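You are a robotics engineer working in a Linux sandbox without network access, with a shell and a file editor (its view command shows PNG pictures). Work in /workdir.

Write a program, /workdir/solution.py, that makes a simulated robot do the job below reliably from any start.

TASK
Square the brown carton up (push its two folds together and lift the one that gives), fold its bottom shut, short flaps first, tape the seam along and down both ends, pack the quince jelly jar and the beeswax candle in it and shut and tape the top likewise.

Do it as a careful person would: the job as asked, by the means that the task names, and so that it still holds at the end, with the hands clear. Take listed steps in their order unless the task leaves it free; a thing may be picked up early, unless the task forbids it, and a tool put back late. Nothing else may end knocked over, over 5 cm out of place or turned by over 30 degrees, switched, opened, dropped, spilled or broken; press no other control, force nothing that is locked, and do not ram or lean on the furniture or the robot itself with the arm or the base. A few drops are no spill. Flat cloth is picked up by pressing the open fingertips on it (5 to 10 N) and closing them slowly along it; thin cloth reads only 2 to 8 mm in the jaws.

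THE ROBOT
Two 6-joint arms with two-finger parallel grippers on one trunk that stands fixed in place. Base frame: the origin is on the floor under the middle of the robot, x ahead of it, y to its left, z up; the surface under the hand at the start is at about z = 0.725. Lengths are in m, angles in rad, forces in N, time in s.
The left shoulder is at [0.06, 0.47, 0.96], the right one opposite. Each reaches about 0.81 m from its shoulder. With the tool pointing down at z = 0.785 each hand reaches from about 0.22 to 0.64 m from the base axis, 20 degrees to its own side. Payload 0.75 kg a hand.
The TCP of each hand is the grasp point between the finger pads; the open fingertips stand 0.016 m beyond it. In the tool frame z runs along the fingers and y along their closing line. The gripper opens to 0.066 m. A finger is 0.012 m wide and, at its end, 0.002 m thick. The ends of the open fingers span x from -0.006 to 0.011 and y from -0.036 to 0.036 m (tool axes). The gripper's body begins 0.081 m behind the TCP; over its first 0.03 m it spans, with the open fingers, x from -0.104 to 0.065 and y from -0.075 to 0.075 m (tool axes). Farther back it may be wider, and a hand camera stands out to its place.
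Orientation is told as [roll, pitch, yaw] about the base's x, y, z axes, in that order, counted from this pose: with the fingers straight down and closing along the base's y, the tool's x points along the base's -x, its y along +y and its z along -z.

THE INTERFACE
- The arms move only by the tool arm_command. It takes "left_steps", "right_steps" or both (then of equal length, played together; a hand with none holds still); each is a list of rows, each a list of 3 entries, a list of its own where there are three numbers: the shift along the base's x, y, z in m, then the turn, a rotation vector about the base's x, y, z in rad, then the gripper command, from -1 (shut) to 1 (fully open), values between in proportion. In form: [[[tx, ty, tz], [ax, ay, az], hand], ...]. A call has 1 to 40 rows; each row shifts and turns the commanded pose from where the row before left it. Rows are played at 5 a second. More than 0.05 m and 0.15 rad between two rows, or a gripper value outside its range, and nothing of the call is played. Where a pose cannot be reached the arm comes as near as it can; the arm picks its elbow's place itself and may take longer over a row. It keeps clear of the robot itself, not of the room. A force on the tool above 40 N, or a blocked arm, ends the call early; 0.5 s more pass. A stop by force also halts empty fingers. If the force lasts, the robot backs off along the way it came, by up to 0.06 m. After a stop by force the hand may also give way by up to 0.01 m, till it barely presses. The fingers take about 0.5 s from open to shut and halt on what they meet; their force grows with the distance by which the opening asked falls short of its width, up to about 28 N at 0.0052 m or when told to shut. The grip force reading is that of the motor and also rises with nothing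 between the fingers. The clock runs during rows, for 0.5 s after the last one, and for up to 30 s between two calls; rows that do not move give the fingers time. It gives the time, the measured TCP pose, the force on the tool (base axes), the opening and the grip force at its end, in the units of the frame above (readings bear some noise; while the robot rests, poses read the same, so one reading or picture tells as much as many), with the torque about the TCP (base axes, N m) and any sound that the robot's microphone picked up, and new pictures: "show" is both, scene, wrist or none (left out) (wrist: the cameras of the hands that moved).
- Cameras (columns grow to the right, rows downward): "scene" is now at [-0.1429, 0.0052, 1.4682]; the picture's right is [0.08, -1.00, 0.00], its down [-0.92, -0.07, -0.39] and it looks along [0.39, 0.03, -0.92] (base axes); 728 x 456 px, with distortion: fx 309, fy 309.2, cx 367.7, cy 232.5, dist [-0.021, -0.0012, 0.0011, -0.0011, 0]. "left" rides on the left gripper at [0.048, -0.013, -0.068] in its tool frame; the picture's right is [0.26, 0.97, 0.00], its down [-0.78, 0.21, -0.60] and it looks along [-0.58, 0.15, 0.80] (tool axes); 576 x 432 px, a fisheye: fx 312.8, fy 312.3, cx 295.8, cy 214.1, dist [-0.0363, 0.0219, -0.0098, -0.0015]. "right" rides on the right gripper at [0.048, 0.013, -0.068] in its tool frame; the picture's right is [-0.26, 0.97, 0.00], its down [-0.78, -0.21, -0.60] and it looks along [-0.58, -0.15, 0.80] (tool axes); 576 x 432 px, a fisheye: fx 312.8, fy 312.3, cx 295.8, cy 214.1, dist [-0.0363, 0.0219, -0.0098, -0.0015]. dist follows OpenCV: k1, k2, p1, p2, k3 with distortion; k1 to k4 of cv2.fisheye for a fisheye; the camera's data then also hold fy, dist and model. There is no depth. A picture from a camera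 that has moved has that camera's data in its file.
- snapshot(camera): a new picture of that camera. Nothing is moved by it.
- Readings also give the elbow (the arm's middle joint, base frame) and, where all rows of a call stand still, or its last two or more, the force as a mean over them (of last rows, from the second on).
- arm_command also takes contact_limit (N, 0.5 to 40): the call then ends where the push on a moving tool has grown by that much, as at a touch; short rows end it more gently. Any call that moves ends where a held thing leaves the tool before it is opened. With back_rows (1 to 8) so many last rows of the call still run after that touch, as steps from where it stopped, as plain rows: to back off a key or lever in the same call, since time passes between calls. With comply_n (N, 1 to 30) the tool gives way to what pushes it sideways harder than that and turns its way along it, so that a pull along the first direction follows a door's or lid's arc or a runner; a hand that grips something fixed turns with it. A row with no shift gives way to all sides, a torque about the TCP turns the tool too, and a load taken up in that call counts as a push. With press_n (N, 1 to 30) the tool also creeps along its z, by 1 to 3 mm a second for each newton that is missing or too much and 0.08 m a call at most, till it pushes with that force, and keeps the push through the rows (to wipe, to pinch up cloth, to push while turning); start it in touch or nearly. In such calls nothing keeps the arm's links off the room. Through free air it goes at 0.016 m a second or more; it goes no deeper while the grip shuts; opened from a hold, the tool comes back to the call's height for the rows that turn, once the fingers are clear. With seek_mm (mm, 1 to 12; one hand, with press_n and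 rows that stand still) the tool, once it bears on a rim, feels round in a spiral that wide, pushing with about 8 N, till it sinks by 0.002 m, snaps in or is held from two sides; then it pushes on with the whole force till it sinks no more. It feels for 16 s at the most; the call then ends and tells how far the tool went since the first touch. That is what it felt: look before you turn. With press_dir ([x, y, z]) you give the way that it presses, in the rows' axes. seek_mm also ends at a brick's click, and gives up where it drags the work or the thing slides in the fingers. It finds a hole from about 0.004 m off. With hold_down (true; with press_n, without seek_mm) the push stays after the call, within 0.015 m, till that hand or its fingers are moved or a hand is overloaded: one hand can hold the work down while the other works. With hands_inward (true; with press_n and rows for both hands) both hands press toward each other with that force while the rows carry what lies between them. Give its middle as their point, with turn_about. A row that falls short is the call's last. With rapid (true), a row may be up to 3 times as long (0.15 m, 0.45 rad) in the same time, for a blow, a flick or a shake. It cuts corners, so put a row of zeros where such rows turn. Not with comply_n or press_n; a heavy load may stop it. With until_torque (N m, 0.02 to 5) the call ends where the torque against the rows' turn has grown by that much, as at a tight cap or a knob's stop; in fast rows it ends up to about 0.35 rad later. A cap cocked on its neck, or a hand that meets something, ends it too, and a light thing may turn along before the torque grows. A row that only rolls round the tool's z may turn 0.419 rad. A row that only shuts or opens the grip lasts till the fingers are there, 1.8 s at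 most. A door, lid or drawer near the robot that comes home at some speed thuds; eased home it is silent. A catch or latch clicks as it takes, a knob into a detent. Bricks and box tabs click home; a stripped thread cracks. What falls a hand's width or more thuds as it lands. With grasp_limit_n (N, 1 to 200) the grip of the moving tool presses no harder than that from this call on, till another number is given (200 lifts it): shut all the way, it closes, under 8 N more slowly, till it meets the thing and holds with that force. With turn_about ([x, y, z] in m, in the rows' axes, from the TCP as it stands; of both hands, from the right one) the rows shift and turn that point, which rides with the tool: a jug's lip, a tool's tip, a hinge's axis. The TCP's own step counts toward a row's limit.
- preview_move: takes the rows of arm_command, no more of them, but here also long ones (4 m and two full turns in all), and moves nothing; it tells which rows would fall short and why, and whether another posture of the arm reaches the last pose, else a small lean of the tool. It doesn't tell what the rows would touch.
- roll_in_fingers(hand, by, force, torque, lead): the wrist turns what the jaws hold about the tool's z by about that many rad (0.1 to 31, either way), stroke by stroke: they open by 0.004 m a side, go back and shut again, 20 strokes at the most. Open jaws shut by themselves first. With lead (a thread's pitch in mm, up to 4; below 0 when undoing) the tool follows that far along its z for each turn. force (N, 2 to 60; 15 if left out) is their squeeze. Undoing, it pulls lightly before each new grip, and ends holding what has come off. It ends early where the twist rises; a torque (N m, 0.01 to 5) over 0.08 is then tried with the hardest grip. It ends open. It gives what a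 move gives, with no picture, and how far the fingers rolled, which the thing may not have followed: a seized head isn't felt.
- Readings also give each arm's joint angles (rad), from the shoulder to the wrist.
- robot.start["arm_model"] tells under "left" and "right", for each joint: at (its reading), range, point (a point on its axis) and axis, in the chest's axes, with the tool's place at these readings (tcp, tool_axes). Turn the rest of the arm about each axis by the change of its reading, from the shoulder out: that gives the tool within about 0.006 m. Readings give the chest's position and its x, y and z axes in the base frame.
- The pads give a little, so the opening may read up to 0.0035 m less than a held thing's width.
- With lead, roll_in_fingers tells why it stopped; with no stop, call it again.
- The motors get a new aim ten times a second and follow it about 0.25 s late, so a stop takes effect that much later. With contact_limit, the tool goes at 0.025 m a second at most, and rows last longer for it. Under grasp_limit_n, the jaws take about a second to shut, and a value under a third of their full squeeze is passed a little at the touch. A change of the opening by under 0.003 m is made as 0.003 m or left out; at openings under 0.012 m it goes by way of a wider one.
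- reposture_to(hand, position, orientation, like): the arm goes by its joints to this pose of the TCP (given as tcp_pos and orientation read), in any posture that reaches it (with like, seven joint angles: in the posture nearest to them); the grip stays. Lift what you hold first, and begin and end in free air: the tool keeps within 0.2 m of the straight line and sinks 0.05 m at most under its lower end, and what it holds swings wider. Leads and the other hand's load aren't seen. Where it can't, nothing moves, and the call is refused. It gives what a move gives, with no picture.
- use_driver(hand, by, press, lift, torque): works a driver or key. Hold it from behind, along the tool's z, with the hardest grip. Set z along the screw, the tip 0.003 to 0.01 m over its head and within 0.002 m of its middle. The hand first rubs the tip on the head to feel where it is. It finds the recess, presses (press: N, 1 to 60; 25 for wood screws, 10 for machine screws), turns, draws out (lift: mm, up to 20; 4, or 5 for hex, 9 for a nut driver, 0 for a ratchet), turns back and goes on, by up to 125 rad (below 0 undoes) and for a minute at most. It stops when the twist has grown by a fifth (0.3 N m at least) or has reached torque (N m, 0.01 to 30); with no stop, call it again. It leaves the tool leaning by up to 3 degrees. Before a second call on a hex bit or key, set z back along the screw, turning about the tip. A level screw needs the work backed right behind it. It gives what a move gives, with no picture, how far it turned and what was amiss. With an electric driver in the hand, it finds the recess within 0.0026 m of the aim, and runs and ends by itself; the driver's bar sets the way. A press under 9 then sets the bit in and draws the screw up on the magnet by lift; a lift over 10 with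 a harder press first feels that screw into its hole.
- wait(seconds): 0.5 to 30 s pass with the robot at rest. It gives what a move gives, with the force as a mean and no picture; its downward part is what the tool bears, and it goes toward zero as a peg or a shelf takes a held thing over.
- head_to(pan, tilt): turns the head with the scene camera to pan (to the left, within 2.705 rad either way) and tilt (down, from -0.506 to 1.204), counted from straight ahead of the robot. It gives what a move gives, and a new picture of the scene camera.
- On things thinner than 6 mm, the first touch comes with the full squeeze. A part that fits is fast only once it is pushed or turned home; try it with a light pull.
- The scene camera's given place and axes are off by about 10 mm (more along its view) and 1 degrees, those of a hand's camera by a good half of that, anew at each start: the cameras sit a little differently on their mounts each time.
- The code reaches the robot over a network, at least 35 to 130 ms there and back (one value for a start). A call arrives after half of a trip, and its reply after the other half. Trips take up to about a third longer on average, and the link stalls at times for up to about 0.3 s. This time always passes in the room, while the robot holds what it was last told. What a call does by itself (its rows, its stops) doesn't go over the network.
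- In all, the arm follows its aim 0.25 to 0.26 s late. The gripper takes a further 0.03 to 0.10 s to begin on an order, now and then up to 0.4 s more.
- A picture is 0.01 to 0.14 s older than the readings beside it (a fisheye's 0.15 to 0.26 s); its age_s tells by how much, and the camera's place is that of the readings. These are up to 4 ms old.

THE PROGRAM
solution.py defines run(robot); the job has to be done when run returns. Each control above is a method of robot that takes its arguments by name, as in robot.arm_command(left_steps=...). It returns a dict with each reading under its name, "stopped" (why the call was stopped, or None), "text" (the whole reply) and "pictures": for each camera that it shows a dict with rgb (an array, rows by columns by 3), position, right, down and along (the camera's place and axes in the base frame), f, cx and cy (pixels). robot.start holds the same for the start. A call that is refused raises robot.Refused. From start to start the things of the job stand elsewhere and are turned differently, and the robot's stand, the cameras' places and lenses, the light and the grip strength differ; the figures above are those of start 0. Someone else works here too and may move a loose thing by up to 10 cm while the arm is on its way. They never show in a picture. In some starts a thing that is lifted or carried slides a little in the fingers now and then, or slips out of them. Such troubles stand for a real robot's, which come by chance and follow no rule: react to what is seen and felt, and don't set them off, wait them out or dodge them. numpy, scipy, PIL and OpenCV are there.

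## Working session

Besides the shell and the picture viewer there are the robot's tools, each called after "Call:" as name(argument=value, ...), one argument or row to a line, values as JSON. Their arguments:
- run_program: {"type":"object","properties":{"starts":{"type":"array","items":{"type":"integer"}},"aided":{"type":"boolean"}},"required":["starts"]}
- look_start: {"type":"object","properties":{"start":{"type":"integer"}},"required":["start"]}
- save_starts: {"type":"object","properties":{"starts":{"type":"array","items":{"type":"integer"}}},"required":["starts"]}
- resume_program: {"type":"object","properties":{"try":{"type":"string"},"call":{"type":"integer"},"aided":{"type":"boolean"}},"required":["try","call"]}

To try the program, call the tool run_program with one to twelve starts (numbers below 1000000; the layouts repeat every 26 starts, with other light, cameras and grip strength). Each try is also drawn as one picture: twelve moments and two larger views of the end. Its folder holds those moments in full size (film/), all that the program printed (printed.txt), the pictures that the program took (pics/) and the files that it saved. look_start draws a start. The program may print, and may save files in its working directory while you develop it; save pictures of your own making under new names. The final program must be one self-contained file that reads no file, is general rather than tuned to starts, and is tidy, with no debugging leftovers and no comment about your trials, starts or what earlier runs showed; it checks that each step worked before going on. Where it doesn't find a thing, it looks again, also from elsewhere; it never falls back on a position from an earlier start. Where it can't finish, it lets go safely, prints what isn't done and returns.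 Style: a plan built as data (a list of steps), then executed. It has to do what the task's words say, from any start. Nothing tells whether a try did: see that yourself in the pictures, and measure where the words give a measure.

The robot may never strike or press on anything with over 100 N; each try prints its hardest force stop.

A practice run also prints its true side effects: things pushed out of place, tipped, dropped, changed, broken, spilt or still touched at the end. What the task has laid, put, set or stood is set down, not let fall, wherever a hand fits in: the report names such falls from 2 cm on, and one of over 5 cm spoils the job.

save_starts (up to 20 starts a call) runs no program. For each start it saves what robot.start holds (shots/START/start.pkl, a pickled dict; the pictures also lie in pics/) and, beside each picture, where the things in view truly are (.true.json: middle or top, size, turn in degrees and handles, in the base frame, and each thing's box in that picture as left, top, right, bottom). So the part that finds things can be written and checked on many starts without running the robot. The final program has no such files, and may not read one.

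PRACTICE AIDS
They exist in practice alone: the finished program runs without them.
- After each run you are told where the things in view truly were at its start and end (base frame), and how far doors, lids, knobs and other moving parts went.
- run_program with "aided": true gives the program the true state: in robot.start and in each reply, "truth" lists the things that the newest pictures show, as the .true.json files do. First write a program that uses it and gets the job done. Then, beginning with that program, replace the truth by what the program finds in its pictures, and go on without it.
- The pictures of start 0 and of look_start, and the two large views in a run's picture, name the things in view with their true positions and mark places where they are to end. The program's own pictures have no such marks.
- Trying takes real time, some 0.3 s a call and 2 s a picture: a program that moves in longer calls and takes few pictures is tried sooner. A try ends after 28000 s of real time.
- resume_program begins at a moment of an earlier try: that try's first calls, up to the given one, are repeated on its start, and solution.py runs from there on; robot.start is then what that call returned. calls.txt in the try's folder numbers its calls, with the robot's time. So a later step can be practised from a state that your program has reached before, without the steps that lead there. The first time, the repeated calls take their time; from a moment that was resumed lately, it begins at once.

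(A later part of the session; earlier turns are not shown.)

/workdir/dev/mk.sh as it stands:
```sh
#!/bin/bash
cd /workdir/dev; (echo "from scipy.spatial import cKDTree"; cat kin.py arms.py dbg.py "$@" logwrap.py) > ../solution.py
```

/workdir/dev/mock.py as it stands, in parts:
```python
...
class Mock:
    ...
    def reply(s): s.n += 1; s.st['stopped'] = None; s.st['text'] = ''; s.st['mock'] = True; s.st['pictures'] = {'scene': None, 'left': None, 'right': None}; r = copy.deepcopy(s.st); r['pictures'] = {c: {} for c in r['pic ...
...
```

```bash
cd /workdir/dev; cat dbg.py model.py truth.py job1.py job2.py r1.py logwrap.py mock.py
```

```text
import pickle, copy
STATES = {}
def _pack(v):
    if isinstance(v, Way): return ('__way', v.p.copy(), v.R.copy(), v.wrench.copy(), v.grip)
    if isinstance(v, dict): return {k: _pack(x) for k, x in v.items()}
    return copy.deepcopy(v)
def _unpack(v):
    if isinstance(v, tuple) and len(v) == 5 and isinstance(v[0], str) and v[0] == '__way': return Way(v[1], v[2], v[3][:3], v[4], v[3][3:])
    if isinstance(v, dict): return {k: _unpack(x) for k, x in v.items()}
    return v
np.set_printoptions(precision=3, suppress=True, linewidth=200)
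class Dbg(Arms):
    quiet = False
    def __init__(s, robot):
        s.T = {}; s.now = {}; s.sounds = []; super().__init__(robot); s.note(robot.start)
        if 'RESUME' in globals(): s.__dict__.update(_unpack(pickle.loads(RESUME)))
    def note(s, r):
        if r.get('truth'):
            s.now = {t['name'].replace('brown carton ', ''): t for t in r['truth']}; s.T.update(s.now)
        for l in r.get('text', '').split('\n'):
            if 'out of reach' in l or 'sound' in l.lower() or 'heard' in l.lower(): print('   !!!' if 'reach' in l else '   ))', l[:200])
        if r.get('stopped'): print('   STOP', r['stopped'][:110])
        if hasattr(s, 'lead'): STATES[round(r.get('clock', s.last['clock']), 1)] = _pack({k: v for k, v in s.__dict__.items() if k not in ('robot', 'last', 'now')})
        return super().note(r)
    def world(s, **kw):
        if s.last.get('mock') or getattr(s.robot._r, 'mock', 0) is True: s.robot._r.world(**kw)
    def show(s, tag, *hs):
        for h in hs or HANDS:
            a, g = s.at(h), s.goal[h]
            print(tag, h[0], 't', s.last['clock'], 'p', a.p, 'e', np.round((a.p - g.p) * 1000), np.round(np.degrees(rvec(a.R @ g.R.T))), 'F', s.last[h + '_ft_force'], 'op', s.opening(h))
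    def snap(s, c='scene', say=True):
        r = s.note(s.robot.snapshot(camera=c))
        if say and r.get('truth'): s.state()
        return r['pictures'][c]
    def state(s):
        T = s.now; g = lambda n: ('%.0f' % (T[n]['now'] + 0.01)) if n in T else '?'
        w = [T[n]['now'] for n in ('left wall', 'right wall') if n in T] + [180 - T[n]['now'] for n in ('back wall',) if n in T]
        o = ['wall', '%.0f' % w[0] if w else '?']
        for e in ('bottom', 'top'): o += [e[0] + '[' + ' '.join(g(f'{k} {e} flap') for k in ('left', 'right', 'front', 'back')) + ']']
        for n, t in T.items():
            if n == 'brown carton' or ('tape gun' in n and getattr(s, 'gun', 0)): o.append(f"{n[-3:]} {t['centre']} y{t['yaw']} t{t['tilt']}")
            elif 'tape' in n and 'gun' not in n: o.append(str(t))
        print('   TRUE', *o)
def cpose(b):
    T = b.now; exs = []; eys = []
    for n, s in (('front bottom flap', -1), ('back bottom flap', 1), ('front top flap', 1), ('back top flap', -1)):
        if n in T: exs.append(s * np.array(T[n]['axis']))
    for n in ('left wall', 'back wall', 'right wall'):
        if n in T: eys.append(-np.array(T[n]['axis']))
    ex = unit(np.mean(exs, 0)); ey = np.mean(eys, 0); ey = unit(ey - ex * (ey @ ex)); ez = np.cross(ex, ey)
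    w = [T[n]['now'] for n in ('left wall', 'right wall') if n in T] + [180 - T[n]['now'] for n in ('back wall',) if n in T]
    th = rad(w[0]); c = np.array(T['brown carton']['centre']) + .0018 * ez + .0645 * (np.cos(th) * ex + np.sin(th) * ez)
    return c, np.column_stack([ex, ey, ez]), th
def stand(b):
    if getattr(b, 'expect', None) and b.last.get('mock'): return b.expect
    b.snap(); c, C, th = cpose(b); ex = unit(C[:, 0] * [1, 1, 0])
    if ex[1] > 0: ex = -ex
    return c + .0507 * Z, ex, np.cross(Z, ex)


LONG, WIDE, WALL, FLAP, CARD = .2, .129, .101, .066, .0035
BOARD_X = .2
HEIGHT = {'inverted': FLAP + WALL / 2, 'upright': .002 + WALL / 2}


def heading(yaw):
    return np.array([np.cos(yaw), np.sin(yaw), 0.])


def wrapped(angle):
    return (angle + np.pi) % (2 * np.pi) - np.pi


class Carton:
    """The carton lying, inverted or upright: its middle c, the way u of its long walls, d of its short walls
    and t of the end that is worked on. flaps: how far that end's left, right, near and far flaps are folded."""

    def __init__(self, stance, x, y, yaw, angle=np.pi / 2, flaps=(0, 0, 0, 0), taped=False):
        self.stance, self.x, self.y, self.yaw, self.angle = stance, x, y, yaw, angle
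        self.flaps, self.taped = np.array(flaps, float), taped
        self.u = heading(yaw)
        if stance == 'lying':
            self.d, self.t = np.cos(angle) * self.u + np.sin(angle) * Z, np.cross(self.u, Z)
            self.c = np.array([x, y, TABLE + CARD / 2 + WIDE / 2 * np.sin(angle)])
        else:
            self.d, self.t = heading(yaw + angle), Z
            self.c = np.array([x, y, TABLE + HEIGHT[stance]])
        self.top = self.c + WALL / 2 * self.t

    def but(self, **changes):
        names = 'stance', 'x', 'y', 'yaw', 'angle', 'flaps', 'taped'
        return Carton(**{**{name: getattr(self, name) for name in names}, **changes})

    def toward(self, other, k):
        return self.but(**{n: getattr(self, n) + k * (getattr(other, n) - getattr(self, n)) for n in ('x', 'y', 'yaw', 'angle')})

    def off(self, other):
        return np.linalg.norm(self.c - other.c) + .1 * abs(self.yaw - other.yaw)

    def fold(self, hand):
        return self.c + SIDE[hand] * (LONG / 2 * self.u + WIDE / 2 * self.d)
def rect_pts(c, size, yaw):
    A = Rz(rad(yaw)); g = np.array(np.meshgrid(np.linspace(-.5, .5, 30) * size[0], np.linspace(-.5, .5, 30) * size[1], [0])).reshape(3, -1).T
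    return (np.array(c) + g @ A.T)[:, :2]
class Eyes:
    def __init__(s, arms): s.b = arms
    @property
    def mock(s): return getattr(s.b.robot._r, 'mock', 0) is True
    def begin(s): s.b.note(s.b.robot.head_to(pan=0., tilt=.95))
    def carton(s, prior, **kw):
        b = s.b
        if s.mock and prior is not None and getattr(s, 'began', 0): c = prior
        else:
            b.snap(); c0, C, th = cpose(b); u, t = C[:, 0], C[:, 1]; d = np.cos(th) * u + np.sin(th) * C[:, 2]
            if prior is None: prior = Carton('lying', 0, 0, -np.pi / 2); s.began = 1
            if u @ prior.u < 0: u = -u
            if d @ (Z if prior.stance == 'lying' else prior.d) < 0: d = -d
            end = 'top' if t @ prior.t > 0 else 'bottom'
            if abs(t @ prior.t) < .7: print('WRONG STANCE', t); raise Trouble('stance')
            g = lambda k, i: rad(b.now[f'{k} {end} flap']['now']) if f'{k} {end} flap' in b.now else prior.flaps[i]
            sh = ('left', 'right') if C[:, 0] @ u > 0 else ('right', 'left'); lo = ('front', 'back') if C[:, 2] @ d > 0 else ('back', 'front')
            c = prior.but(x=c0[0], y=c0[1], yaw=np.arctan2(u[1], u[0]), angle=np.arccos(u @ d), flaps=[g(k, i) for i, k in enumerate(sh + lo)])
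            print('   carton', c.stance, c0, 'yaw %.1f angle %.1f' % (np.degrees(c.yaw), np.degrees(c.angle)), np.degrees(c.flaps).round())
        return c
    def gun(s):
        if not s.mock: s.b.snap(say=False)
        g = s.b.T.get('green tape gun') or {'handles': [[.27, -.38, .754]], 'yaw': 0}
        A = Rz(rad(g['yaw'])); return np.array(g['handles'][0]) + A @ [.234, -.034, 0], rad(g['yaw'])
    def item(s, name):
        if not s.mock: s.b.snap(say=False)
        return np.array(s.b.T[name]['centre'])
    def clutter(s):
        T = s.b.T; o, yaw = s.gun(); a = np.linspace(0, 2 * np.pi, 24); ring = np.c_[np.cos(a), np.sin(a)]
        l = T.get('carton leaflet') or {'centre': [.7, 0, 0], 'size': [.42, .193], 'yaw': -90}
        leaf = rect_pts(l['centre'], l['size'], l['yaw']); tray = rect_pts(T['gift tray']['centre'], T['gift tray']['size'], T['gift tray']['yaw'])
        g = np.vstack([[-.11, .058] + .055 * ring, .012 * ring, np.linspace([-.295, .045], [-.17, .045], 10), np.linspace([-.07, .09], [-.01, .026], 8)])
        tall = np.vstack([leaf, o[:2] + g @ Rz(yaw)[:2, :2].T] + [T[n]['centre'][:2] + .025 * ring for n in ('quince jelly jar', 'beeswax candle')])
        return np.vstack([tall, tray]), tall


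REST = {h: Way([.35, -SIDE[h] * .42, .98], R0) for h in HANDS}


def squaring_room(flat, low, tall):
    """The room round the flat carton, and the room for the hands at its folds."""
    rim = [(a, b) for a in np.linspace(-.168, .168, 17) for b in (-.117, .117)]
    rim += [(a, b) for a in (-.168, .168) for b in np.linspace(-.1, .1, 11)]
    hands = [(a, b) for a in (-.2, -.23, -.26, -.295) for b in (-.03, 0, .03)] + [(a, b) for a in (.2, .235) for b in (-.02, .02)]
    axes = np.array([flat.u, flat.t])[:, :2]
    return low.query(flat.c[:2] + np.array(rim) @ axes)[0].min(), tall.query(flat.c[:2] + np.array(hands) @ axes)[0].min()


def squaring_place(flat, low, tall):
    """Where the flat carton has room to be squared and then taken by its near flaps."""
    low, tall = cKDTree(low), cKDTree(tall)
    ranked = []
    for x in np.arange(.38, .475, .01):
        for y in np.arange(-.08, .045, .01):
            for yaw in rad(np.arange(-115, -64, 5)):
                place = flat.but(x=x, y=y, yaw=yaw)
                rim, hands = squaring_room(place, low, tall)
                nearest = x - .045 * np.cos(yaw) - .1 * abs(np.cos(yaw))
                cost = 10 * max(0, .015 - rim) + 10 * max(0, .025 - hands) + max(0, .44 - nearest) + .05 * flat.off(place)
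                ranked.append((cost, len(ranked), place))
    at_start = squaring_room(flat, low, tall)[0]

    def with_the_way(entry):
        rim = min(squaring_room(flat.toward(entry[2], k), low, tall)[0] for k in (.2, .4, .6, .8))
        return entry[0] + 5 * max(0, min(.012, at_start) - rim)
    return min(sorted(ranked)[:60], key=with_the_way)[2]


def leaning(lean, toward, closing):
    """A tool that points down, and by lean toward a level direction."""
    return frame(np.sin(lean) * toward - np.cos(lean) * Z, closing)


class Job:
    def __init__(self, robot):
        self.arms = Dbg(robot)
        self.eyes = Eyes(self.arms)
        self.carton = None

    def rest(self, hands=HANDS):
        arms = self.arms
        arms.move({h: eased(h, arms.goal[h].moved(max(0, .97 - arms.goal[h].p[2]) * Z)) for h in hands})
        arms.travel({h: REST[h] for h in hands})

    def look(self, **changes):
        self.carton = self.eyes.carton(self.carton and self.carton.but(**changes))
        return self.carton

    def hover(self, poses):
        """Brings the hands to poses(carton), and follows if the carton has been moved meanwhile."""
        for _ in range(4):
            before = self.carton
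            self.arms.travel(poses(before))
            if self.look().off(before) < .012:
                return self.carton
        raise Trouble('the carton does not stay in one place')

    def begin(self):
        self.rest()
        self.eyes.begin()
        self.look()

    def drag_flat(self, place):
        arms = self.arms

        def on(flat, h, z, force=(0, 0, 0)):
            return tip_at(np.r_[(flat.c + SIDE[h] * .1 * flat.u)[:2], z], frame(-Z, -flat.u), force, -1)
        flat = self.hover(lambda flat: {h: on(flat, h, TABLE + .1) for h in HANDS})
        arms.place({h: on(flat, h, TABLE + .028) for h in HANDS}, .003)
        level = {h: arms.touch(h, .035)[2] for h in HANDS}
        pull = {h: 2.5 * unit(on(place, h, 0).p - on(flat, h, 0).p + 1e-6) for h in HANDS}
        arms.move({h: [on(flat, h, level[h], -6 * Z)] + [on(flat.toward(place, k), h, level[h], pull[h] - 6 * Z) for k in np.linspace(.05, 1, 6)]
                   + [on(place, h, level[h], -4 * Z), on(place, h, level[h] + .01), on(place, h, TABLE + .1)] for h in HANDS}, step=.012, turn=.06)
        self.look(x=place.x, y=place.y, yaw=place.yaw)

    def push_folds(self, lifts):
        """Pushes the two folds together and lifts the right one. lifts: the fingertips' heights over the table."""
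        arms = self.arms

        def poke(flat, h, point, force=(0, 0, 0)):
            R = leaning(rad(33 if h == 'left' else 18), -SIDE[h] * flat.u, -flat.u)
            return tip_at(point, R, force, -1) if h == 'left' else tip_at(point + .033 * R[:, 1], R, force, 1)

        def beside(flat, h, out, z):
            return np.r_[(flat.fold(h) + SIDE[h] * out * flat.u)[:2], z]
        flat = self.hover(lambda flat: {h: poke(flat, h, beside(flat, h, .012, TABLE + .11)) for h in HANDS})
        u = flat.u
        arms.place({h: poke(flat, h, beside(flat, h, .014, TABLE + .018)) for h in HANDS}, .003, step=.02)
        level = {}
        for h in HANDS:
            above = arms.goal[h].tip[2] - (TABLE + .018)
            level[h] = arms.touch(h, .035)[2] - above + lifts[h]
        print(level)
        arms.place({h: poke(flat, h, beside(flat, h, .012, level[h])) for h in HANDS}, .001, step=.005); arms.show('ready')
        for force in (0, 5):
            arms.move({h: poke(flat, h, beside(flat, h, 0, level[h]), -SIDE[h] * force * u) for h in HANDS}, step=.004)
        arms.show('pressed')
        tips = lambda: {h: arms.at(h).tip - (h == 'right') * .033 * arms.at(h).R[:, 1] for h in HANDS}
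        start = tips()
        span = np.linalg.norm(start['right'] - start['left']); print('span', span)

        def raised(angle, force):
            lift = WIDE * ((np.cos(angle) - 1) * u + (np.sin(angle) - .035) * Z)
            along = unit(LONG * u + WIDE * (np.cos(angle) * u + np.sin(angle) * Z))
            return {'left': poke(flat, 'left', np.r_[start['left'][:2], level['left']], force * u),
                    'right': poke(flat, 'right', np.r_[start['right'][:2], level['right']] + lift, -force * along)}
        gave = self.eyes.mock
        if abs(span - LONG - WIDE) < .016:
            for stage in ((7, 18), (14, 16), (25, 8), (35, 6)):
                arms.move(raised(rad(stage[0]), stage[1]), step=.008); arms.show(str(stage)); arms.snap()
            now = tips()
            gave = span - np.linalg.norm(now['right'] - now['left']) > .008; print('gave', span - np.linalg.norm(now['right'] - now['left']))
        if gave:
            arms.move(in_turn([raised(rad(a), 5) for a in (45, 58, 70, 82, 94)]), step=.008); arms.show('up'); arms.snap()
            arms.move(in_turn([raised(rad(80), 2), raised(rad(65), 0)]), step=.008)
        else:
            arms.move(raised(rad(2), 2), step=.008)
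        arms.move({h: [arms.goal[h].moved(SIDE[h] * .015 * u), arms.goal[h].moved(SIDE[h] * .02 * u + .1 * Z)] for h in HANDS}, step=.015)
        self.look(angle=rad(62) if gave else flat.angle)

    def square(self):
        for left, right in ((.0035, .0085), (.002, .0085), (.0035, .0105), (.005, .007), (.002, .0065), (.005, .0105)):
            if self.carton.angle > rad(45):
                break
            for _ in range(3):
                place = squaring_place(self.carton, *self.eyes.clutter())
                if self.carton.off(place) < .014:
                    break
                self.drag_flat(place)
            self.push_folds({'left': left, 'right': right})
        if self.carton.angle <= rad(45):
            raise Trouble('the carton would not open')

    def nudge(self, place):
        """Pushes the lying carton by the near edge of its upper flap."""
        arms = self.arms

        def behind(tube, h, gap, up=0.):
            edge = tube.c + WIDE / 2 * tube.d + (WALL / 2 + FLAP + .01 + gap) * tube.t + SIDE[h] * .085 * tube.u
            return tip_at(edge + (up - .015) * Z, frame(-Z, -tube.u), grip=-1)
        tube = self.hover(lambda tube: {h: behind(tube, h, .015, .06) for h in HANDS})
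        arms.place({h: behind(tube, h, .015) for h in HANDS}, .004)
        arms.move({h: [behind(tube.toward(place, k), h, 0) for k in np.linspace(0, 1, 5)] + [behind(place, h, .015), behind(place, h, .015, .06)]
                   for h in HANDS}, step=.01, turn=.06)
        self.look(x=place.x, y=place.y, yaw=place.yaw)

    def stand(self, stance, place=(.33, 0.)):
        """Takes the lying carton by its near short flaps and stands it on its far end."""
        arms = self.arms
        for _ in range(3):
            tube = self.carton
            if tube.x - .1 * abs(np.cos(tube.yaw)) > .425:
                break
            self.nudge(tube.but(x=max(.445, tube.x + .02), yaw=-np.pi / 2))

        def pinch(tube, h, back, grip=None, c=None, turn=0.):
            R = leaning(rad(50), -tube.t, -tube.u)
            p = SIDE[h] * (LONG + CARD) / 2 * tube.u + .088 * tube.t - .005 * tube.d - back * R[:, 2]
            A = rot(-turn * tube.u)
            return Way((tube.c if c is None else c) + A @ p, A @ R, grip=grip)
        self.rest()
        tube = self.hover(lambda tube: {h: pinch(tube, h, .06, 1).moved(.08 * Z, grip=1) for h in HANDS})
        arms.place({h: pinch(tube, h, .05) for h in HANDS}, .003)
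        arms.place({h: pinch(tube, h, 0) for h in HANDS}, .003, step=.015)
        arms.set_grip({h: -1 for h in HANDS}, 6); arms.show('pinch'); arms.snap()
        if not all(.001 < arms.opening(h) < .008 for h in HANDS) and not self.eyes.mock:
            raise Trouble('the flaps were missed')
        goal = Carton(stance, *place, -np.pi / 2)
        square = tube.but(angle=np.pi / 2)

        def carried(k, z):
            return {h: pinch(square.toward(square.but(yaw=goal.yaw), k), h, 0, None, np.r_[(tube.c + k * (goal.c - tube.c))[:2], z], k * np.pi / 2)
                    for h in HANDS}
        high = TABLE + .155
        arms.move(in_turn([carried(0, square.c[2] + .03)] + [carried(k, min(high, square.c[2] + .04 + .2 * k)) for k in np.linspace(.1, 1, 10)]), step=.012, turn=.06)
        arms.settle(HANDS, .003); arms.show('turned'); arms.snap()
        arms.move(carried(1, goal.c[2] - .004), step=.008); arms.show('down'); arms.snap()
        arms.set_grip({h: .3 for h in HANDS})
        arms.move({h: eased(h, arms.goal[h].moved(.06 * Z - .02 * arms.goal[h].R[:, 2])) for h in HANDS}, step=.015)
        self.carton = goal
        self.look()


def in_turn(stages):
    """From a list of poses for both hands to a list of poses for each."""
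    return {h: [stage[h] for stage in stages] for h in stages[0]}
def run(robot):
    j = Job(robot); j.begin(); j.square(); j.stand('inverted'); j.rest(); j.arms.wait(10); j.look()


import pickle as _pk
_run = run
class _Log:
    def __init__(s, r):
        s._r = r; s.start = r.start; s.Refused = r.Refused; s.log = [('start', {}, s._strip(r.start))]
    def _strip(s, r):
        r = dict(r); r['pictures'] = {c: {k: (v if k != 'rgb' else int(np.asarray(v, np.int64).sum())) for k, v in p.items()} for c, p in (r.get('pictures') or {}).items()}; return r
    def __getattr__(s, n):
        def f(**kw):
            r = getattr(s._r, n)(**kw); s.log.append((n, kw, s._strip(r))); return r
        return f
def run(robot):
    L = _Log(robot)
    try: _run(L)
    finally:
        if not getattr(robot, 'mock', False) is True: _pk.dump(L.log, open('log.pkl', 'wb')); _pk.dump(STATES, open('states.pkl', 'wb'))
"""Kinematic dry run: python3 mock.py RUNDIR CALL  |  python3 mock.py shots/N"""
import sys, pickle, runpy, copy, json, os
sys.path.insert(0, '/workdir/dev')
from geo import *
GP = gun_pts()
class Mock:
    mock = True
    class Refused(Exception): pass
    def __init__(s, src, call=None):
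        s.truth = {}
        if call is None:
            st = pickle.load(open(src + '/start.pkl', 'rb'))
            for c in ('scene', 'left', 'right'):
                for t in json.load(open(f'{src}/pics/000_{c}.true.json'))['things']: s.truth[t['name']] = t
        else:
            log = pickle.load(open(src + '/log.pkl', 'rb')); st = {}
            for n, kw, r in log[:call + 1 if call >= 0 else None]:
                st.update(r)
                for t in r.get('truth') or []: s.truth[t['name']] = t
        s.st = st; st['truth'] = list(s.truth.values()); s.start = copy.deepcopy(st); s.n = 0
        s.pose = {h: (np.array(st[h + '_tcp_pos']), rpy2R(st[h + '_orientation'])) for h in SH}
    def reply(s): s.n += 1; s.st['stopped'] = None; s.st['text'] = ''; s.st['mock'] = True; s.st['pictures'] = {'scene': None, 'left': None, 'right': None}; r = copy.deepcopy(s.st); r['pictures'] = {c: {} for c in r['pictures']}; return r
    W = {}
    def world(s, **kw): s.W.update(kw)
    def clash(s, worst):
        P = {h: arm_pts(h, joints(s.st, h), s.st[h + '_opening']) for h in SH}; d = {}
        far = {h: P[h][np.linalg.norm(P[h] - s.pose[h][0], axis=1) > .045] for h in SH}
        d['hands'] = dpts(P['left'], P['right'])
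        for h in SH:
            d[h + '-board'] = dboard(P[h]); d[h + '-table'] = far[h][:, 2].min() - .725
            for n, b in s.W.items():
                if n != 'gun' and b is not None: d[h + '-' + n] = dbox(far[h], *b)
        if s.W.get('gun') is not None:
            p, R = s.pose['right']; o, G = s.W['gun']; g = p + (o + GP @ G.T) @ R.T
            d['gun-left'] = dpts(g, P['left']); d['gun-board'] = dboard(g); body = GP[:, 0] < -.03
            d['gun-table'] = g[:, 2].min() - .725
            for n, b in s.W.items():
                if n != 'gun' and b is not None: d['gun-' + n] = dbox(g[body], *b)
        for k, v in d.items(): worst[k] = min(worst.get(k, 9), v)
    def arm_command(s, **kw):
        hs = [h for h in SH if kw.get(h + '_steps')]; bad = {}; worst = {}
        n = len(kw[hs[0] + '_steps']); assert n <= 40
        for i in range(n):
            for h in hs:
                t, a, g = kw[h + '_steps'][i]; p, R = s.pose[h]; q = joints(s.st, h)
                assert np.linalg.norm(t) <= .05 and np.linalg.norm(a) <= .15 and -1 <= g <= 1, (t, a, g)
                p = p + t; R = rot(a) @ R; qs = ik(h, p, R)
                if not qs: bad[h] = ('reach', p)
                else:
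                    q1 = min(qs, key=lambda x: np.abs(x - q).sum())
                    if margin(q1) < 0 or np.abs(q1 - q).max() > .6: bad[h] = ('limit/jump', np.degrees(q).round(), np.degrees(q1).round())
                    q = q1; worst[h + '-limit'] = min(worst.get(h + '-limit', 9), margin(q) / 5); worst[h + '-q5'] = min(worst.get(h + '-q5', 9), abs(q[4]) / 10)
                s.pose[h] = p, R; s.st[h + '_tcp_pos'] = np.round(p, 4).tolist(); s.st[h + '_orientation'] = R2rpy(R).tolist(); s.st[h + '_joint angles'] = np.insert(q, 2, 0).tolist()
                s.st[h + '_opening'] = round((g + 1) * .033, 4)
            s.clash(worst)
        if bad: print('!!!!!!', bad)
        near = {k: round(float(v), 3) for k, v in worst.items() if v < float(os.environ.get('NEAR', .015)) and (k.split('-')[0] not in SH or k.split('-')[0] in hs)}
        if near:
            import traceback
            st = [f for f in traceback.extract_stack() if 'solution' in f.filename and f.name not in ('move', 'f', 'place', 'travel', 'settle', 'shift')]
            print('   ## near', f'{st[-1].name}:{st[-1].lineno}', near)
        s.st['clock'] = round(s.st['clock'] + .5 + .2 * n, 1)
        return s.reply()
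    def reposture_to(s, hand, position, orientation, like):
        s.pose[hand] = np.array(position), rpy2R(orientation); s.st[hand + '_tcp_pos'] = position; s.st[hand + '_orientation'] = orientation; s.st[hand + '_joint angles'] = like
        if margin(np.delete(like, 2)) < 0: print('!!!!! post', hand, np.degrees(like).round())
        return s.reply()
    def __getattr__(s, n): return lambda **kw: s.reply()
if __name__ == '__main__':
    runpy.run_path('/workdir/solution.py')['run'](Mock(sys.argv[1], int(sys.argv[2]) if len(sys.argv) > 2 else None))
```

```bash
cd /workdir/dev; cat box.py gun2.py tape.py e45.py geo.py res.py cam.py mont.py
```

```text
def upright(h, way_z, way_y, near):
    """of the two rolls of a hand, the one whose wrist is farthest from its limits"""
def pick_roll(h, p, z, y, branch=0):
    best = []
    for s in (1, -1):
        R = frame(z, s * y); w = eased(h, tip_at(p, R)); qs = ik(h, w.p, w.R)
        if qs: best.append((abs(qs[branch][5] - .5), s, R))
    return min(best, key=lambda x: x[0])[2]
def reyaw(b, goal, gyaw):
    m, ex, ey = stand(b); yaw = np.arctan2(ex[1], ex[0])
    def w(h, c, a, dz, grip=None): e = Rz(a) @ X; return Way(c + SIDE[h] * .1018 * e + (.04 + dz) * Z, frame(-Z, -e), grip=grip)
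    b.move({h: w(h, m, yaw, .06, .6) for h in HANDS}); b.place({h: w(h, m, yaw, 0) for h in HANDS}, .004)
    b.set_grip({h: -1 for h in HANDS}); b.show('pinch')
    g = np.r_[goal, m[2]]; b.expect = g, Rz(gyaw) @ X, Rz(gyaw) @ Y
    b.move({h: [w(h, m + (g - m) * k, yaw + (gyaw - yaw) * k, .012) for k in np.linspace(0, 1, 6)] + [w(h, g, gyaw, -.002)] for h in HANDS}, step=.012, turn=.06)
    b.set_grip({h: .3 for h in HANDS}); b.move({h: w(h, g, gyaw, .06) for h in HANDS})
def foldpair(b, m, d, half, hz, amax, t, r=.05, F=3, off=0):
    """d: from the left hand's flap to the right hand's"""
    R = {h: pick_roll(h, m + SIDE[h] * half * d + .04 * Z, -SIDE[h] * d * np.sin(rad(t[h])) - Z * np.cos(rad(t[h])), d) for h in HANDS}
    def arc(h, a, r=r, F=F):
        a = rad(a); n = -SIDE[h] * d * np.cos(a) - Z * np.sin(a)
        return tip_at(m + hz * Z + SIDE[h] * (half - r * np.sin(a)) * d + r * np.cos(a) * Z - .004 * n - off * R[h][:, 0], R[h], F * n, -1)
    b.move({h: Way([.34, -SIDE[h] * .16 - .03, 1.02], b.goal[h].R) for h in HANDS}); b.travel({h: Way([.34, -SIDE[h] * .18 - .03, 1.02], R[h], grip=-1) for h in HANDS})
    b.move({h: arc(h, -25, .09, 0) for h in HANDS}); b.place({h: arc(h, -20, F=0) for h in HANDS}, .003)
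    a0 = -20
    for a in amax:
        b.move({h: [arc(h, x, F=F * (x > 0)) for x in np.linspace(a0, a, 4)[1:]] for h in HANDS}, step=.008); b.show(str(a)); b.snap(); a0 = a
    return R
def crease(b, m, ex, t=rad(8), r=.045, off=.012):
    R = {h: pick_roll(h, m + SIDE[h] * .1 * ex + .04 * Z, -SIDE[h] * ex * np.sin(t) - Z * np.cos(t), ex) for h in HANDS}
    def arc(h, a, r=r, F=4):
        a = rad(a); out = SIDE[h] * ex; n = -out * np.cos(a) - Z * np.sin(a)
        side = R[h][:, 1] * np.sign(R[h][:, 1] @ out)
        return tip_at(m - .004 * Z + (.1 - r * np.sin(a)) * out + r * np.cos(a) * Z - .004 * n - off * R[h][:, 0] + .034 * side, R[h], F * n, 1)
    b.travel({h: arc(h, -20, .09, 0) for h in HANDS}); b.place({h: arc(h, -25, F=0) for h in HANDS}, .003)
    b.move({h: [arc(h, x, F=4 * (x > 0)) for x in np.linspace(-25, 125, 11)[1:]] for h in HANDS}, step=.008); b.show('in'); b.snap()
    b.move({h: b.goal[h].moved() for h in HANDS})
    for g in (0, -.5, -1):
        b.set_grip({h: g for h in HANDS}, 5, grasp_limit_n=15); print([b.opening(h) for h in HANDS], [b.last[h + '_grasp_force'] for h in HANDS]); b.snap()
    b.show('creased'); b.wait(3)
    b.set_grip({h: 1 for h in HANDS}, 3, grasp_limit_n=200)
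    b.move({h: b.goal[h].moved(.12 * Z) for h in HANDS}, step=.015); b.snap()

def carry_yaw(b, m, yaw, goal, gyaw, lift=.01):
    w0 = {h: b.at(h) for h in HANDS}; g = np.r_[goal, m[2]]; b.expect = g, Rz(gyaw) @ X, Rz(gyaw) @ Y
    def w(h, k, dz): A = Rz((gyaw - yaw) * k); return Way(m + (g - m) * k + A @ (w0[h].p - m) + dz * Z, A @ w0[h].R)
    b.move({h: [w(h, k, lift) for k in np.linspace(0, 1, 7)] + [w(h, 1, -.002)] for h in HANDS}, step=.012, turn=.06)
def hold(b, m, ex, ey, x, F=14, t=rad(45)):
    """left hand astride the seam"""
    d = unit(ey * np.sign(ey[1]))
def foldlong(b, m, d, t=rad(44), r=.05, F=7, first='right'):
    half = .0645; other = 'left' if first == 'right' else 'right'
    R = {h: pick_roll(h, m + SIDE[h] * half * d + .04 * Z, -SIDE[h] * d * np.sin(t) - Z * np.cos(t), d) for h in HANDS}
    def arc(h, a, r=r, F=F, push=0):
        a = rad(a); n = -SIDE[h] * d * np.cos(a) - Z * np.sin(a)
        return eased(h, tip_at(m + SIDE[h] * (half - r * np.sin(a)) * d + r * np.cos(a) * Z - .004 * n, R[h], F * n - SIDE[h] * push * d, -1))
    b.move({h: Way([.34, -SIDE[h] * .16 - .03, 1.02], b.goal[h].R) for h in HANDS}); b.travel({h: Way([.34, -SIDE[h] * .18 - .03, 1.02], R[h], grip=-1) for h in HANDS})
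    b.move({h: arc(h, -25, .09, 0) for h in HANDS})
    back = lambda F: arc(other, 0, .015, F)
    b.place({first: arc(first, -20, F=0), other: back(0).moved(SIDE[other] * .018 * d)}, .003)
    A = (10, 20, 35, 50, 70, 90)
    b.move({first: [arc(first, 0, F=1)] + [arc(first, a) for a in A], other: [back(1)] + [back(F * np.cos(rad(a))) for a in A]}, step=.006); b.show('one'); b.snap()
    b.move({first: arc(first, 90, F=13), other: back(0).moved(SIDE[other] * .018 * d)}, step=.01)
    b.place({other: arc(other, -20, F=0)}, .003); b.show('press'); b.snap()
    b.move({other: [arc(other, 0, F=1)] + [arc(other, a) for a in A], first: [arc(first, 90, F=13)] + [arc(first, 90, F=13, push=.6 * F * np.cos(rad(a))) for a in A]}, step=.006); b.show('two'); b.snap()
    b.move({other: arc(other, 90, F=12)}, step=.01); b.snap()
    b.move({h: [arc(h, 90, F=5), arc(h, 50, F=0), eased(h, arc(h, 40, F=0).moved(.04 * Z + SIDE[h] * .04 * d))] for h in HANDS}, step=.015); b.snap()
R1 = Rz(np.pi) @ R0
def gunframe(s, lam):
    gx = -np.cos(lam) * Z - np.sin(lam) * s; gz = np.cross(Z, s); return np.column_stack([gx, np.cross(gz, gx), gz])
def inhand(b, gx=-.205, psi=rad(38)):
    b.snap('right', False)
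    if b.last.get('mock'):
        G = (Ry(-psi) @ R1).T; o = G @ [-gx, -.034, 0]
    else:
        g = b.T['green tape gun']; a = b.at('right'); p, R = a.p, a.R
        h = (np.array(g['handles'][0]) - p) @ R; d = unit(np.array(g['centre']) - g['handles'][0]) @ R
        x = unit([d[0], 0, d[2]]); G = np.column_stack([x, -Y, np.cross(x, -Y)]); o = h + G @ [.234, -.035, 0]
        print('   in hand: handle', h, 'psi', np.degrees(np.arctan2(x[2], x[0])).round(1), 'd', d, 'seen', 'green tape gun' in b.now)
    b.G = o, G; b.load['right'] = 4.4, o + G @ [-.125, .045, 0]; b.world(gun=b.G)
def gway(b, roller, s, lam, F=(0, 0, 0)):
    R = gunframe(s, rad(lam)) @ b.G[1].T; arm = R @ b.G[0]
    return Way(roller - arm, R, F, None, np.cross(arm, F))
def roller(b):
    a = b.at('right'); return a.p + a.R @ b.G[0]
def getgun(b, psi=38, gx=-.205):
    g = b.T['green tape gun']; A = Rz(rad(g['yaw'])); hp = np.array(g['handles'][0]) + A @ [gx + .234, 0, 0]
    R = A @ R1; h = 'right'
    b.travel({h: Way(hp + .2 * Z, R, grip=.6)})
    b.place({h: Way(hp + .05 * Z, R)}, .003); b.place({h: Way(hp - .007 * Z, R)}, step=.015)
    b.set_grip({h: -1}, 8, grasp_limit_n=12); b.show('grip', h)
    piv = hp + A @ [-gx + .01, 0, -.029]; p0 = b.goal[h].p
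    def at(a, t, yaw=0, up=0, F=2.):
        B = Rz(rad(yaw)) @ A
        return Way(piv + B @ Ry(rad(a)) @ A.T @ (p0 - piv) + up * (Z - .7 * X), B @ Ry(rad(t)) @ R1, F * Z)
    b.move({h: [at(x, 0) for x in np.linspace(5, psi + 3, 8)]}, step=.015)
    b.set_grip({h: -1}, 5, grasp_limit_n=200)
    b.move({h: [at(x, x - psi - 3) for x in np.linspace(psi + 8, 68, 5)] + [at(a, a - psi - 3, y, u, 4.4) for a, y, u in ((75, -10, .02), (85, -45, .04), (90, -90, .06))]}, step=.015)
    inhand(b); b.goal[h] = b.goal[h].moved()
def holdway(m, s, x, z, F=0, t=rad(25), grip=None, flip=1):
    return tip_at(m + x * s + z * Z, frame(-s * np.sin(t) - Z * np.cos(t), flip * np.cross(Z, s)), -F * Z, grip)
def tape_leg(b, m, s, pts, step=.008, tag='', lat=0, scene=False):
    gz = np.cross(Z, s)
    why = b.move({'right': [gway(b, m + a * s + z * Z + lat * gz, s, lam, fs * s + fz * Z) for a, z, lam, fs, fz in pts]}, step=step, turn=.06)
    r = roller(b) - m; b.snap('right', False)
    g = b.T['green tape gun']; d = unit(np.array(g['centre']) - g['handles'][0]); a = b.at('right')
    y = -a.R[:, 1]; z = unit(np.cross(d, y)); x = rot(-z * np.arcsin(.185)) @ d; tr = np.array(g['handles'][0]) + .234 * x - .034 * np.cross(z, x) - m
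    f = lambda v: '%4.0f %3.0f %4.0f' % (v @ s * 1e3, v @ gz * 1e3, v[2] * 1e3); F = b.force('right')
    print(tag, 'read', f(r), '| true', f(tr), 'lam %.0f tilt %.0f' % (np.degrees(np.arctan2(-x @ s, -x[2])), np.degrees(x @ gz)), '| Fs %.1f Fz %.1f T %.2f' % (F @ s, F[2], b.last['right_ft_torque'] @ gz), 'op', b.opening('right'), why or '')
    if scene: b.snap(say=False)
def holdboth(b, m, s, x=.06):
    h = 'left'
    b.travel({h: holdway(m, s, x, .09, grip=1)})
    b.place({h: holdway(m, s, x, .045)}, .002); b.show('above', h); b.snap('left', False)
    b.move({h: holdway(m, s, x, .024)}, step=.006); b.show('touch', h); b.snap()
    for z, F, g in ((.022, 8, .9), (.016, 15, .7), (.008, 18, .5), (0, 18, .4), (-.004, 18, .1), (-.008, 18, 0)):
        b.move({h: holdway(m, s, x, z, F, grip=g)}, step=.006); b.show('hold', h); b.snap()
def lookway(h, campos, target, y):
    cp = np.array([0.048, 0.013 * SIDE[h], -0.068]); al = unit([-0.58, -0.15 * SIDE[h], 0.80])
    R = frame(np.array(target) - campos, y) @ frame(al, Y).T
    return Way(np.array(campos) - R @ cp, R, grip=1)
def look(b, h, campos, target):
    best = []
    for a in np.linspace(0, 2 * np.pi, 24, endpoint=False):
        d = unit(np.array(target) - campos); u = unit(np.cross(d, Z + [.001, 0, 0]))
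        w = lookway(h, np.array(campos), target, rot(a * d) @ u)
        for q in ik(h, w.p, w.R)[:1]:
            if margin(q) > .1 and q[4] > .3 and w.R[2, 2] < -.3: best.append((np.abs(q - b.q[h]).sum(), a, w))
    b.travel({h: min(best)[2]}); return b.snap(h, False)
def true_roller(b):
    b.snap('right', False)
    if b.last.get('mock'): return roller(b), 0
    g = b.T['green tape gun']; d = unit(np.array(g['centre']) - g['handles'][0]); a = b.at('right')
    y = -a.R[:, 1]; z = unit(np.cross(d, y)); x = rot(-z * np.arcsin(.185)) @ d
    return np.array(g['handles'][0]) + .237 * x - .0275 * np.cross(z, x) + .0055 * z, x
class Pass:
    def __init__(t, b, m, s): t.b, t.m, t.s, t.gz, t.bias = b, m, s, np.cross(Z, s), np.zeros(3)
    def way(t, a, z, lam, fs=0, fz=0, lat=0): return gway(t.b, t.m + a * t.s + z * Z + lat * t.gz - t.bias, t.s, lam, fs * t.s + fz * Z)
    def leg(t, tag, pts, step=.004, fix=None, scene=False):
        b = t.b; why = b.move({'right': [t.way(*p) for p in pts]}, step=step, turn=.06)
        r = roller(b); tr, x = true_roller(b); F = b.force('right')
        f = lambda v: '%4.0f %3.0f %4.0f' % (v @ t.s * 1e3, v @ t.gz * 1e3, v[2] * 1e3)
        print(tag, 'read', f(r + t.bias - t.m), '| true', f(tr - t.m), 'lam %.0f tilt %.0f' % (np.degrees(np.arctan2(-x @ t.s, -x[2])), np.degrees(x @ t.gz)) if np.any(x) else '', '| Fs %.1f Fz %.1f T %.2f' % (F @ t.s, F[2], b.last['right_ft_torque'] @ t.gz), 'op', b.opening('right'), why or '')
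        if fix == 'all': t.bias = tr - r
        if fix == 'lat': t.bias = t.bias + t.gz * ((tr - r - t.bias) @ t.gz)
        if scene: b.snap(say=False)
def run(robot):
    b = Dbg(robot); b.gun = 0
    m, ex, ey = stand(b); s = -ex; side = np.cross(s, Z); P = Pass(b, m, s); rips = lambda: b.sounds.count('rip')
    rd = lambda: roller(b) + P.bias - m
    a = b.at('left')
    P.leg('near', [(-.14, -.06, -10)], fix='all')
    P.leg('touch', [(-.1155, -.06, -10, 7, 0)], fix='lat')
    P.bias += s * (-.1155 - rd() @ s) * .7
    z = -.06
    while rips() < 3 and z < 0:
        z += .007; P.leg('up', [(-.1155, z, -10, 7, 1)], .0035)
    P.bias += s * (-.1155 - rd() @ s) + Z * (-.013 - rd()[2]); print('bias', P.bias)
    P.leg('ease', [(-.1155, -.012, -10, 1, 0), (-.1155, .022, -10, 0, 0), (-.094, .022, -10)], .006); b.settle(['right'])
    P.leg('down', [(-.094, .014, -10, 0, -2), (-.094, .014, -10, 0, -10)], .003, fix='lat', scene=True)
    for x in (-.08, -.06, -.04, -.02): P.leg('top', [(x, .014, -5, 0, -10)], fix='lat')
    b.move({'left': [a.moved(), a.moved(.02 * Z)]}, step=.006)
    b.move({'left': a.moved(.05 * Z + .06 * s + .14 * side)}); b.snap()
    R = pick_roll('left', m - .05 * s + .04 * side, -side * np.sin(rad(45)) - Z * np.cos(rad(45)), side)
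    push = lambda z, F=0, o=0: eased('left', tip_at(m - .04 * s + (.04 + o) * side + z * Z, R, -F * Z, -1))
    b.travel({'left': Way([.34, .2, 1.0], R, grip=-1)})
    P.leg('top', [(.03, .014, 15, 0, -10)], fix='lat', scene=True)
    P.leg('top', [(.06, .014, 35, 0, -9)], fix='lat', scene=True); print(rips())
    b.move({'left': push(.05, 0, .05)}); b.move({'left': [push(.015), push(.004), push(0, 16)]}, step=.006); b.show('held', 'left'); b.snap('left', False)
    P.leg('top', [(.06, .014, 52, 0, -8)], fix='lat'); x = .06
    while rips() < 15 and x < .125:
        x += .007; P.leg('top', [(x, .014, 52, 0, -8)], .0035)
    P.bias += s * (.087 - rd() @ s) + Z * (.014 - rd()[2]); print('bias', P.bias); b.snap('left', False)
    P.leg('out', [(.09, .016, 52), (.128, .016, 52), (.128, -.008, 52)], .005); b.settle(['right'])
    P.leg('in', [(.1155, -.008, 52, -7, 0)], .003, fix='lat'); b.snap('left', False)
    for z in np.arange(-.016, -.06, -.008): P.leg('down', [(.1155, z, 52, -7, -1)], .004, fix='lat')
    print(rips())
    P.leg('cut', [(.1155, -.056, 40, -3, 0)])
    P.leg('away', [(.16, -.05, 35)], .006); P.leg('away', [(.17, .02, 25)], .01)
    b.move({'right': [P.way(.15, .03, 10, lat=.12), gway(b, np.array([.4, -.35, .85]), -X, 0)]}, step=.02)
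    b.move({'left': [b.goal['left'].moved(), eased('left', b.goal['left'].moved(.03 * Z)), eased('left', b.goal['left'].moved(.07 * Z + .05 * side))]})
    b.travel({'left': Way([.36, .2, 1.05], R0)}); b.snap()
"""Point models of hands, arms and the gun, for designing poses."""
from kin import *
def boxpts(lo, hi, n=(3, 3, 3)):
    return np.array(np.meshgrid(*[np.linspace(a, b, k) for a, b, k in zip(lo, hi, n)])).reshape(3, -1).T
def hand_pts(op=0.):
    P = []
    for d in np.linspace(0, .09, 10):
        for s in (-1, 1):
            for x in (-.006 - d * .2, .006 + d * .2):
                P += [[x, s * op / 2, .016 - d], [x, s * min(op / 2 + .002 + d * .5, .075), .016 - d]]
    P = [np.array(P), boxpts([-.033, -.075, -.104], [.025, .075, -.079], (3, 9, 2)), boxpts([.035, -.025, -.094], [.065, .03, -.07], (2, 3, 2)),
         boxpts([-.125, -.045, -.149], [-.045, .045, -.104], (5, 5, 3))]
    a = np.linspace(0, 2 * np.pi, 10, endpoint=False)
    P += [np.c_[.036 * np.cos(a), .036 * np.sin(a), z + 0 * a] for z in np.linspace(-.11, -.23, 7)]
    return np.vstack(P)
def arm_pts(h, q, op=0.):
    p, F, pts, _ = fk(h, q, True); el, wr = pts[2], pts[4]
    d = unit(wr - el); u = unit(np.cross(d, Z + .01)); v = np.cross(d, u); a = np.linspace(0, 2 * np.pi, 8, endpoint=False)
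    fore = np.vstack([el + (wr - el) * k + .036 * (np.outer(np.cos(a), u) + np.outer(np.sin(a), v)) for k in np.linspace(0, 1, 12)])
    return np.vstack([p + hand_pts(op) @ F.T, fore])
def gun_pts():
    a = np.linspace(0, 2 * np.pi, 20, endpoint=False); P = []
    for z in (-.029, 0, .025):
        P += [np.c_[.012 * np.cos(a[::2]), .012 * np.sin(a[::2]), z + 0 * a[::2]], np.c_[-.11 + .055 * np.cos(a), .058 + .055 * np.sin(a), z + 0 * a], [[-.014, .026, z]]]
    P += [boxpts([-.295, .023, -.015], [-.174, .045, .015], (8, 2, 2)), [[-.174 * k, -.008 + .03 * k, -.029] for k in np.linspace(0, 1, 10)]]
    return np.vstack(P)
def dbox(P, c, A, half):
    d = np.abs((P - c) @ A) - half
    return (np.linalg.norm(np.maximum(d, 0), axis=1) + np.minimum(d.max(1), 0)).min()
def dboard(P): return dbox(P, np.array([-.1, 0, .733]), np.eye(3), np.array([.3, .7, .1]))
def dpts(P, Q):
    from scipy.spatial import cKDTree
    return cKDTree(P).query(Q)[0].min()
"""python3 res.py RUN CALL -> ord.py with the arms' state at that call"""
import sys, pickle
t = [float(l.split()[1]) for l in open(sys.argv[1] + '/calls.txt') if l.split()[0] == sys.argv[2]][0]
S = pickle.load(open(sys.argv[1] + '/states.pkl', 'rb')); k = min(S, key=lambda x: abs(x - t))
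print(t, k); open('/workdir/dev/ord.py', 'w').write('RESUME = %r\n' % pickle.dumps(S[k]))
import numpy as np, cv2, json
from kin import *
from PIL import Image
class Cam:
    def __init__(s, d, rgb=None):
        s.rgb = d.get('rgb') if rgb is None else rgb
        s.p = np.array(d['position'], float)
        R = np.column_stack([d['right'], d['down'], d['along']]); u, _, v = np.linalg.svd(R); s.R = u @ v
        s.f = np.array([d['f'], d['fy']]); s.c = np.array([d['cx'], d['cy']]); s.k = np.array(d['dist'], float); s.fish = d['model'] == 'fisheye'
    def moved(s, dp, dr):
        import copy; c = copy.copy(s); c.p = s.p + dp; c.R = rot(dr) @ s.R; return c
    def project(s, P):
        q = (np.asarray(P, float) - s.p) @ s.R; k = s.k
        if s.fish:
            r = np.hypot(q[..., 0], q[..., 1]) + 1e-12; t = np.arctan2(r, q[..., 2]); t2 = t * t
            xy = q[..., :2] * (t * (1 + t2 * (k[0] + t2 * (k[1] + t2 * (k[2] + t2 * k[3])))) / r)[..., None]
        else:
            x, y = q[..., 0] / q[..., 2], q[..., 1] / q[..., 2]; r2 = x * x + y * y; g = 1 + r2 * (k[0] + r2 * (k[1] + r2 * k[4]))
            xy = np.stack([x * g + 2 * k[2] * x * y + k[3] * (r2 + 2 * x * x), y * g + k[2] * (r2 + 2 * y * y) + 2 * k[3] * x * y], -1)
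        return xy * s.f + s.c
    def rays(s, uv):
        uv = np.asarray(uv, float); K = np.array([[s.f[0], 0, s.c[0]], [0, s.f[1], s.c[1]], [0, 0, 1]])
        xy = (cv2.fisheye.undistortPoints(uv.reshape(-1, 1, 2), K, s.k) if s.fish else cv2.undistortPoints(uv.reshape(-1, 1, 2), K, s.k)).reshape(uv.shape)
        d = np.concatenate([xy, np.ones(xy.shape[:-1] + (1,))], -1) @ s.R.T
        return d / np.linalg.norm(d, axis=-1, keepdims=True)
    def on_plane(s, uv, z):
        d = s.rays(uv); return s.p + d * ((z - s.p[2]) / d[..., 2])[..., None]
def load(png):
    return Cam(json.load(open(png[:-4] + '.json')), np.array(Image.open(png).convert('RGB')))
def draw(cam, segs, scale=2, img=None, col=(0, 0, 255)):
    if img is None: img = cv2.resize(cam.rgb, None, fx=scale, fy=scale, interpolation=cv2.INTER_CUBIC)
    for a, b in segs:
        P = np.linspace(a, b, 12)
        if (((P - cam.p) @ cam.R)[:, 2] < 0.005).any(): continue
        uv = (cam.project(P) + .5) * scale - .5
        cv2.polylines(img, [np.round(uv * 8).astype(np.int32)], False, col, 1, cv2.LINE_AA, 3)
    return img
import sys
from PIL import Image, ImageDraw
def mont(files, cols=3, scale=1.0, out='/workdir/v/a.png', crop=None, rot=False):
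    ims=[Image.open(f).convert('RGB') for f in files]
    if rot: ims=[i.rotate(180) if 'scene' not in f else i for i,f in zip(ims,files)]
    if crop: ims=[i.crop(crop) for i in ims]
    ims=[i.resize((int(i.width*scale),int(i.height*scale)),Image.LANCZOS) for i in ims]
    w=max(i.width for i in ims); h=max(i.height for i in ims)
    W=Image.new('RGB',(w*min(cols,len(ims)),h*((len(ims)+cols-1)//cols)))
    for k,(i,f) in enumerate(zip(ims,files)):
        ImageDraw.Draw(i).text((3,3),f.split('/')[-1],fill=(0,255,255))
        W.paste(i,((k%cols)*w,(k//cols)*h))
    W.save(out)
if __name__=='__main__':
    import argparse
    a=argparse.ArgumentParser(); a.add_argument('files',nargs='+'); a.add_argument('-c',type=int,default=3); a.add_argument('-s',type=float,default=1); a.add_argument('-o',default='/workdir/v/a.png'); a.add_argument('-k'); a.add_argument('-r',action='store_true')
    a=a.parse_args(); mont(a.files,a.c,a.s,a.o,tuple(map(int,a.k.split(','))) if a.k else None,a.r)
```

```bash
cd /workdir/dev; python3 - <<'E'
s=open('mock.py').read()
s=s.replace("""        for i in range(n):
            for h in hs:""","""        touch = 'contact_limit' in kw
        if touch: n = max(1, int(n * .55))
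        for i in range(n):
            for h in hs:""")
s=s.replace("""        s.st['clock'] = round(s.st['clock'] + .5 + .2 * n, 1)
        return s.reply()""","""        s.st['clock'] = round(s.st['clock'] + .5 + .2 * n, 1)
        r = s.reply()
        if touch: r['stopped'] = 'touch'
        return r""")
open('mock.py','w').write(s)
E
./mk.sh model.py truth.py job1.py job2.py r1.py; for i in 0 3 11; do echo "== $i"; python3 mock.py ../shots/$i 2>&1 | grep -v "^ready\|^pressed\|^(\|^up\|^pinch\|^turned\|^down" | tail -22; done
```

```text
== 0
   TRUE wall 2 b[0 ? 0 0] t[0 ? 0 0] ton [0.354, 0.005, 0.727] y-75.0 t0
   carton lying [ 0.37  -0.057  0.731] yaw -75.5 angle 2.0 [0. 0. 0. 0.]
   STOP touch
   STOP touch
   STOP touch
   STOP touch
{'left': np.float64(0.7291739537778034), 'right': np.float64(0.7338967501525618)}
span 0.30436332832377216
   TRUE wall 2 b[0 ? 0 0] t[0 ? 0 0] ton [0.354, 0.005, 0.727] y-75.0 t0
   ## near stand:545 {'left-board': 0.001, 'right-board': 0.001}
   ## near stand:545 {'left-board': -0.0, 'right-board': -0.0}
   ## near stand:546 {'left-board': 0.01, 'right-board': 0.01}
   TRUE wall 2 b[0 ? 0 0] t[0 ? 0 0] ton [0.354, 0.005, 0.727] y-75.0 t0
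   TRUE wall 2 b[0 ? 0 0] t[0 ? 0 0] ton [0.354, 0.005, 0.727] y-75.0 t0
   TRUE wall 2 b[0 ? 0 0] t[0 ? 0 0] ton [0.354, 0.005, 0.727] y-75.0 t0
== 3
   TRUE wall 2 b[0 ? 0 0] t[0 ? 0 0] ton [0.403, 0.061, 0.727] y-72.0 t0
   carton lying [ 0.424 -0.     0.731] yaw -71.4 angle 2.0 [0. 0. 0. 0.]
   STOP touch
   STOP touch
   STOP touch
   STOP touch
{'left': np.float64(0.7290714099586783), 'right': np.float64(0.7336949874968567)}
span 0.3020912485174166
   TRUE wall 2 b[0 ? 0 0] t[0 ? 0 0] ton [0.403, 0.061, 0.727] y-72.0 t0
   ## near stand:545 {'left-board': 0.01}
   ## near stand:545 {'left-board': 0.01}
   TRUE wall 2 b[0 ? 0 0] t[0 ? 0 0] ton [0.403, 0.061, 0.727] y-72.0 t0
   TRUE wall 2 b[0 ? 0 0] t[0 ? 0 0] ton [0.403, 0.061, 0.727] y-72.0 t0
   TRUE wall 2 b[0 ? 0 0] t[0 ? 0 0] ton [0.403, 0.061, 0.727] y-72.0 t0
== 11
   TRUE wall 2 b[0 ? 0 0] t[0 ? 0 0] ton [0.399, 0.006, 0.727] y-116.0 t0
   carton lying [ 0.371 -0.052  0.731] yaw -116.1 angle 2.0 [0. 0. 0. 0.]
   STOP touch
   STOP touch
   STOP touch
   STOP touch
{'left': np.float64(0.7290824783221542), 'right': np.float64(0.7342998908025313)}
span 0.3022496125480252
   TRUE wall 2 b[0 ? 0 0] t[0 ? 0 0] ton [0.399, 0.006, 0.727] y-116.0 t0
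   ## near stand:545 {'left-board': 0.006, 'right-board': 0.006}
   ## near stand:545 {'left-board': 0.005, 'right-board': 0.005}
   ## near stand:546 {'right-board': 0.015}
   TRUE wall 2 b[0 ? 0 0] t[0 ? 0 0] ton [0.399, 0.006, 0.727] y-116.0 t0
   TRUE wall 2 b[0 ? 0 0] t[0 ? 0 0] ton [0.399, 0.006, 0.727] y-116.0 t0
   TRUE wall 2 b[0 ? 0 0] t[0 ? 0 0] ton [0.399, 0.006, 0.727] y-116.0 t0
```

```bash
cd /workdir/dev; sed -i 's/arms.place({h: pinch(tube, h, .05) for h in HANDS}, .003)/arms.place({h: pinch(tube, h, .058).moved(.02 * Z) for h in HANDS}, .003)/' job2.py; ./mk.sh model.py truth.py job1.py job2.py r1.py; for i in 0 3 11; do echo "== $i"; python3 mock.py ../shots/$i 2>&1 | grep "##\|!!!\|Err\|Trou" | tail -22; done
```

```text
== 0
   ## near stand:545 {'left-board': 0.006, 'right-board': 0.007}
   ## near stand:545 {'left-board': 0.013, 'right-board': 0.013}
   ## near stand:545 {'left-board': 0.012, 'right-board': 0.012}
   ## near stand:546 {'left-board': 0.003, 'right-board': 0.004}
== 3
   ## near stand:545 {'left-board': 0.006}
   ## near stand:546 {'left-board': 0.013}
== 11
   ## near stand:545 {'left-board': 0.008, 'right-board': 0.009}
   ## near stand:545 {'left-board': 0.015, 'right-board': 0.015}
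   ## near stand:546 {'left-board': 0.009, 'right-board': 0.009}
```

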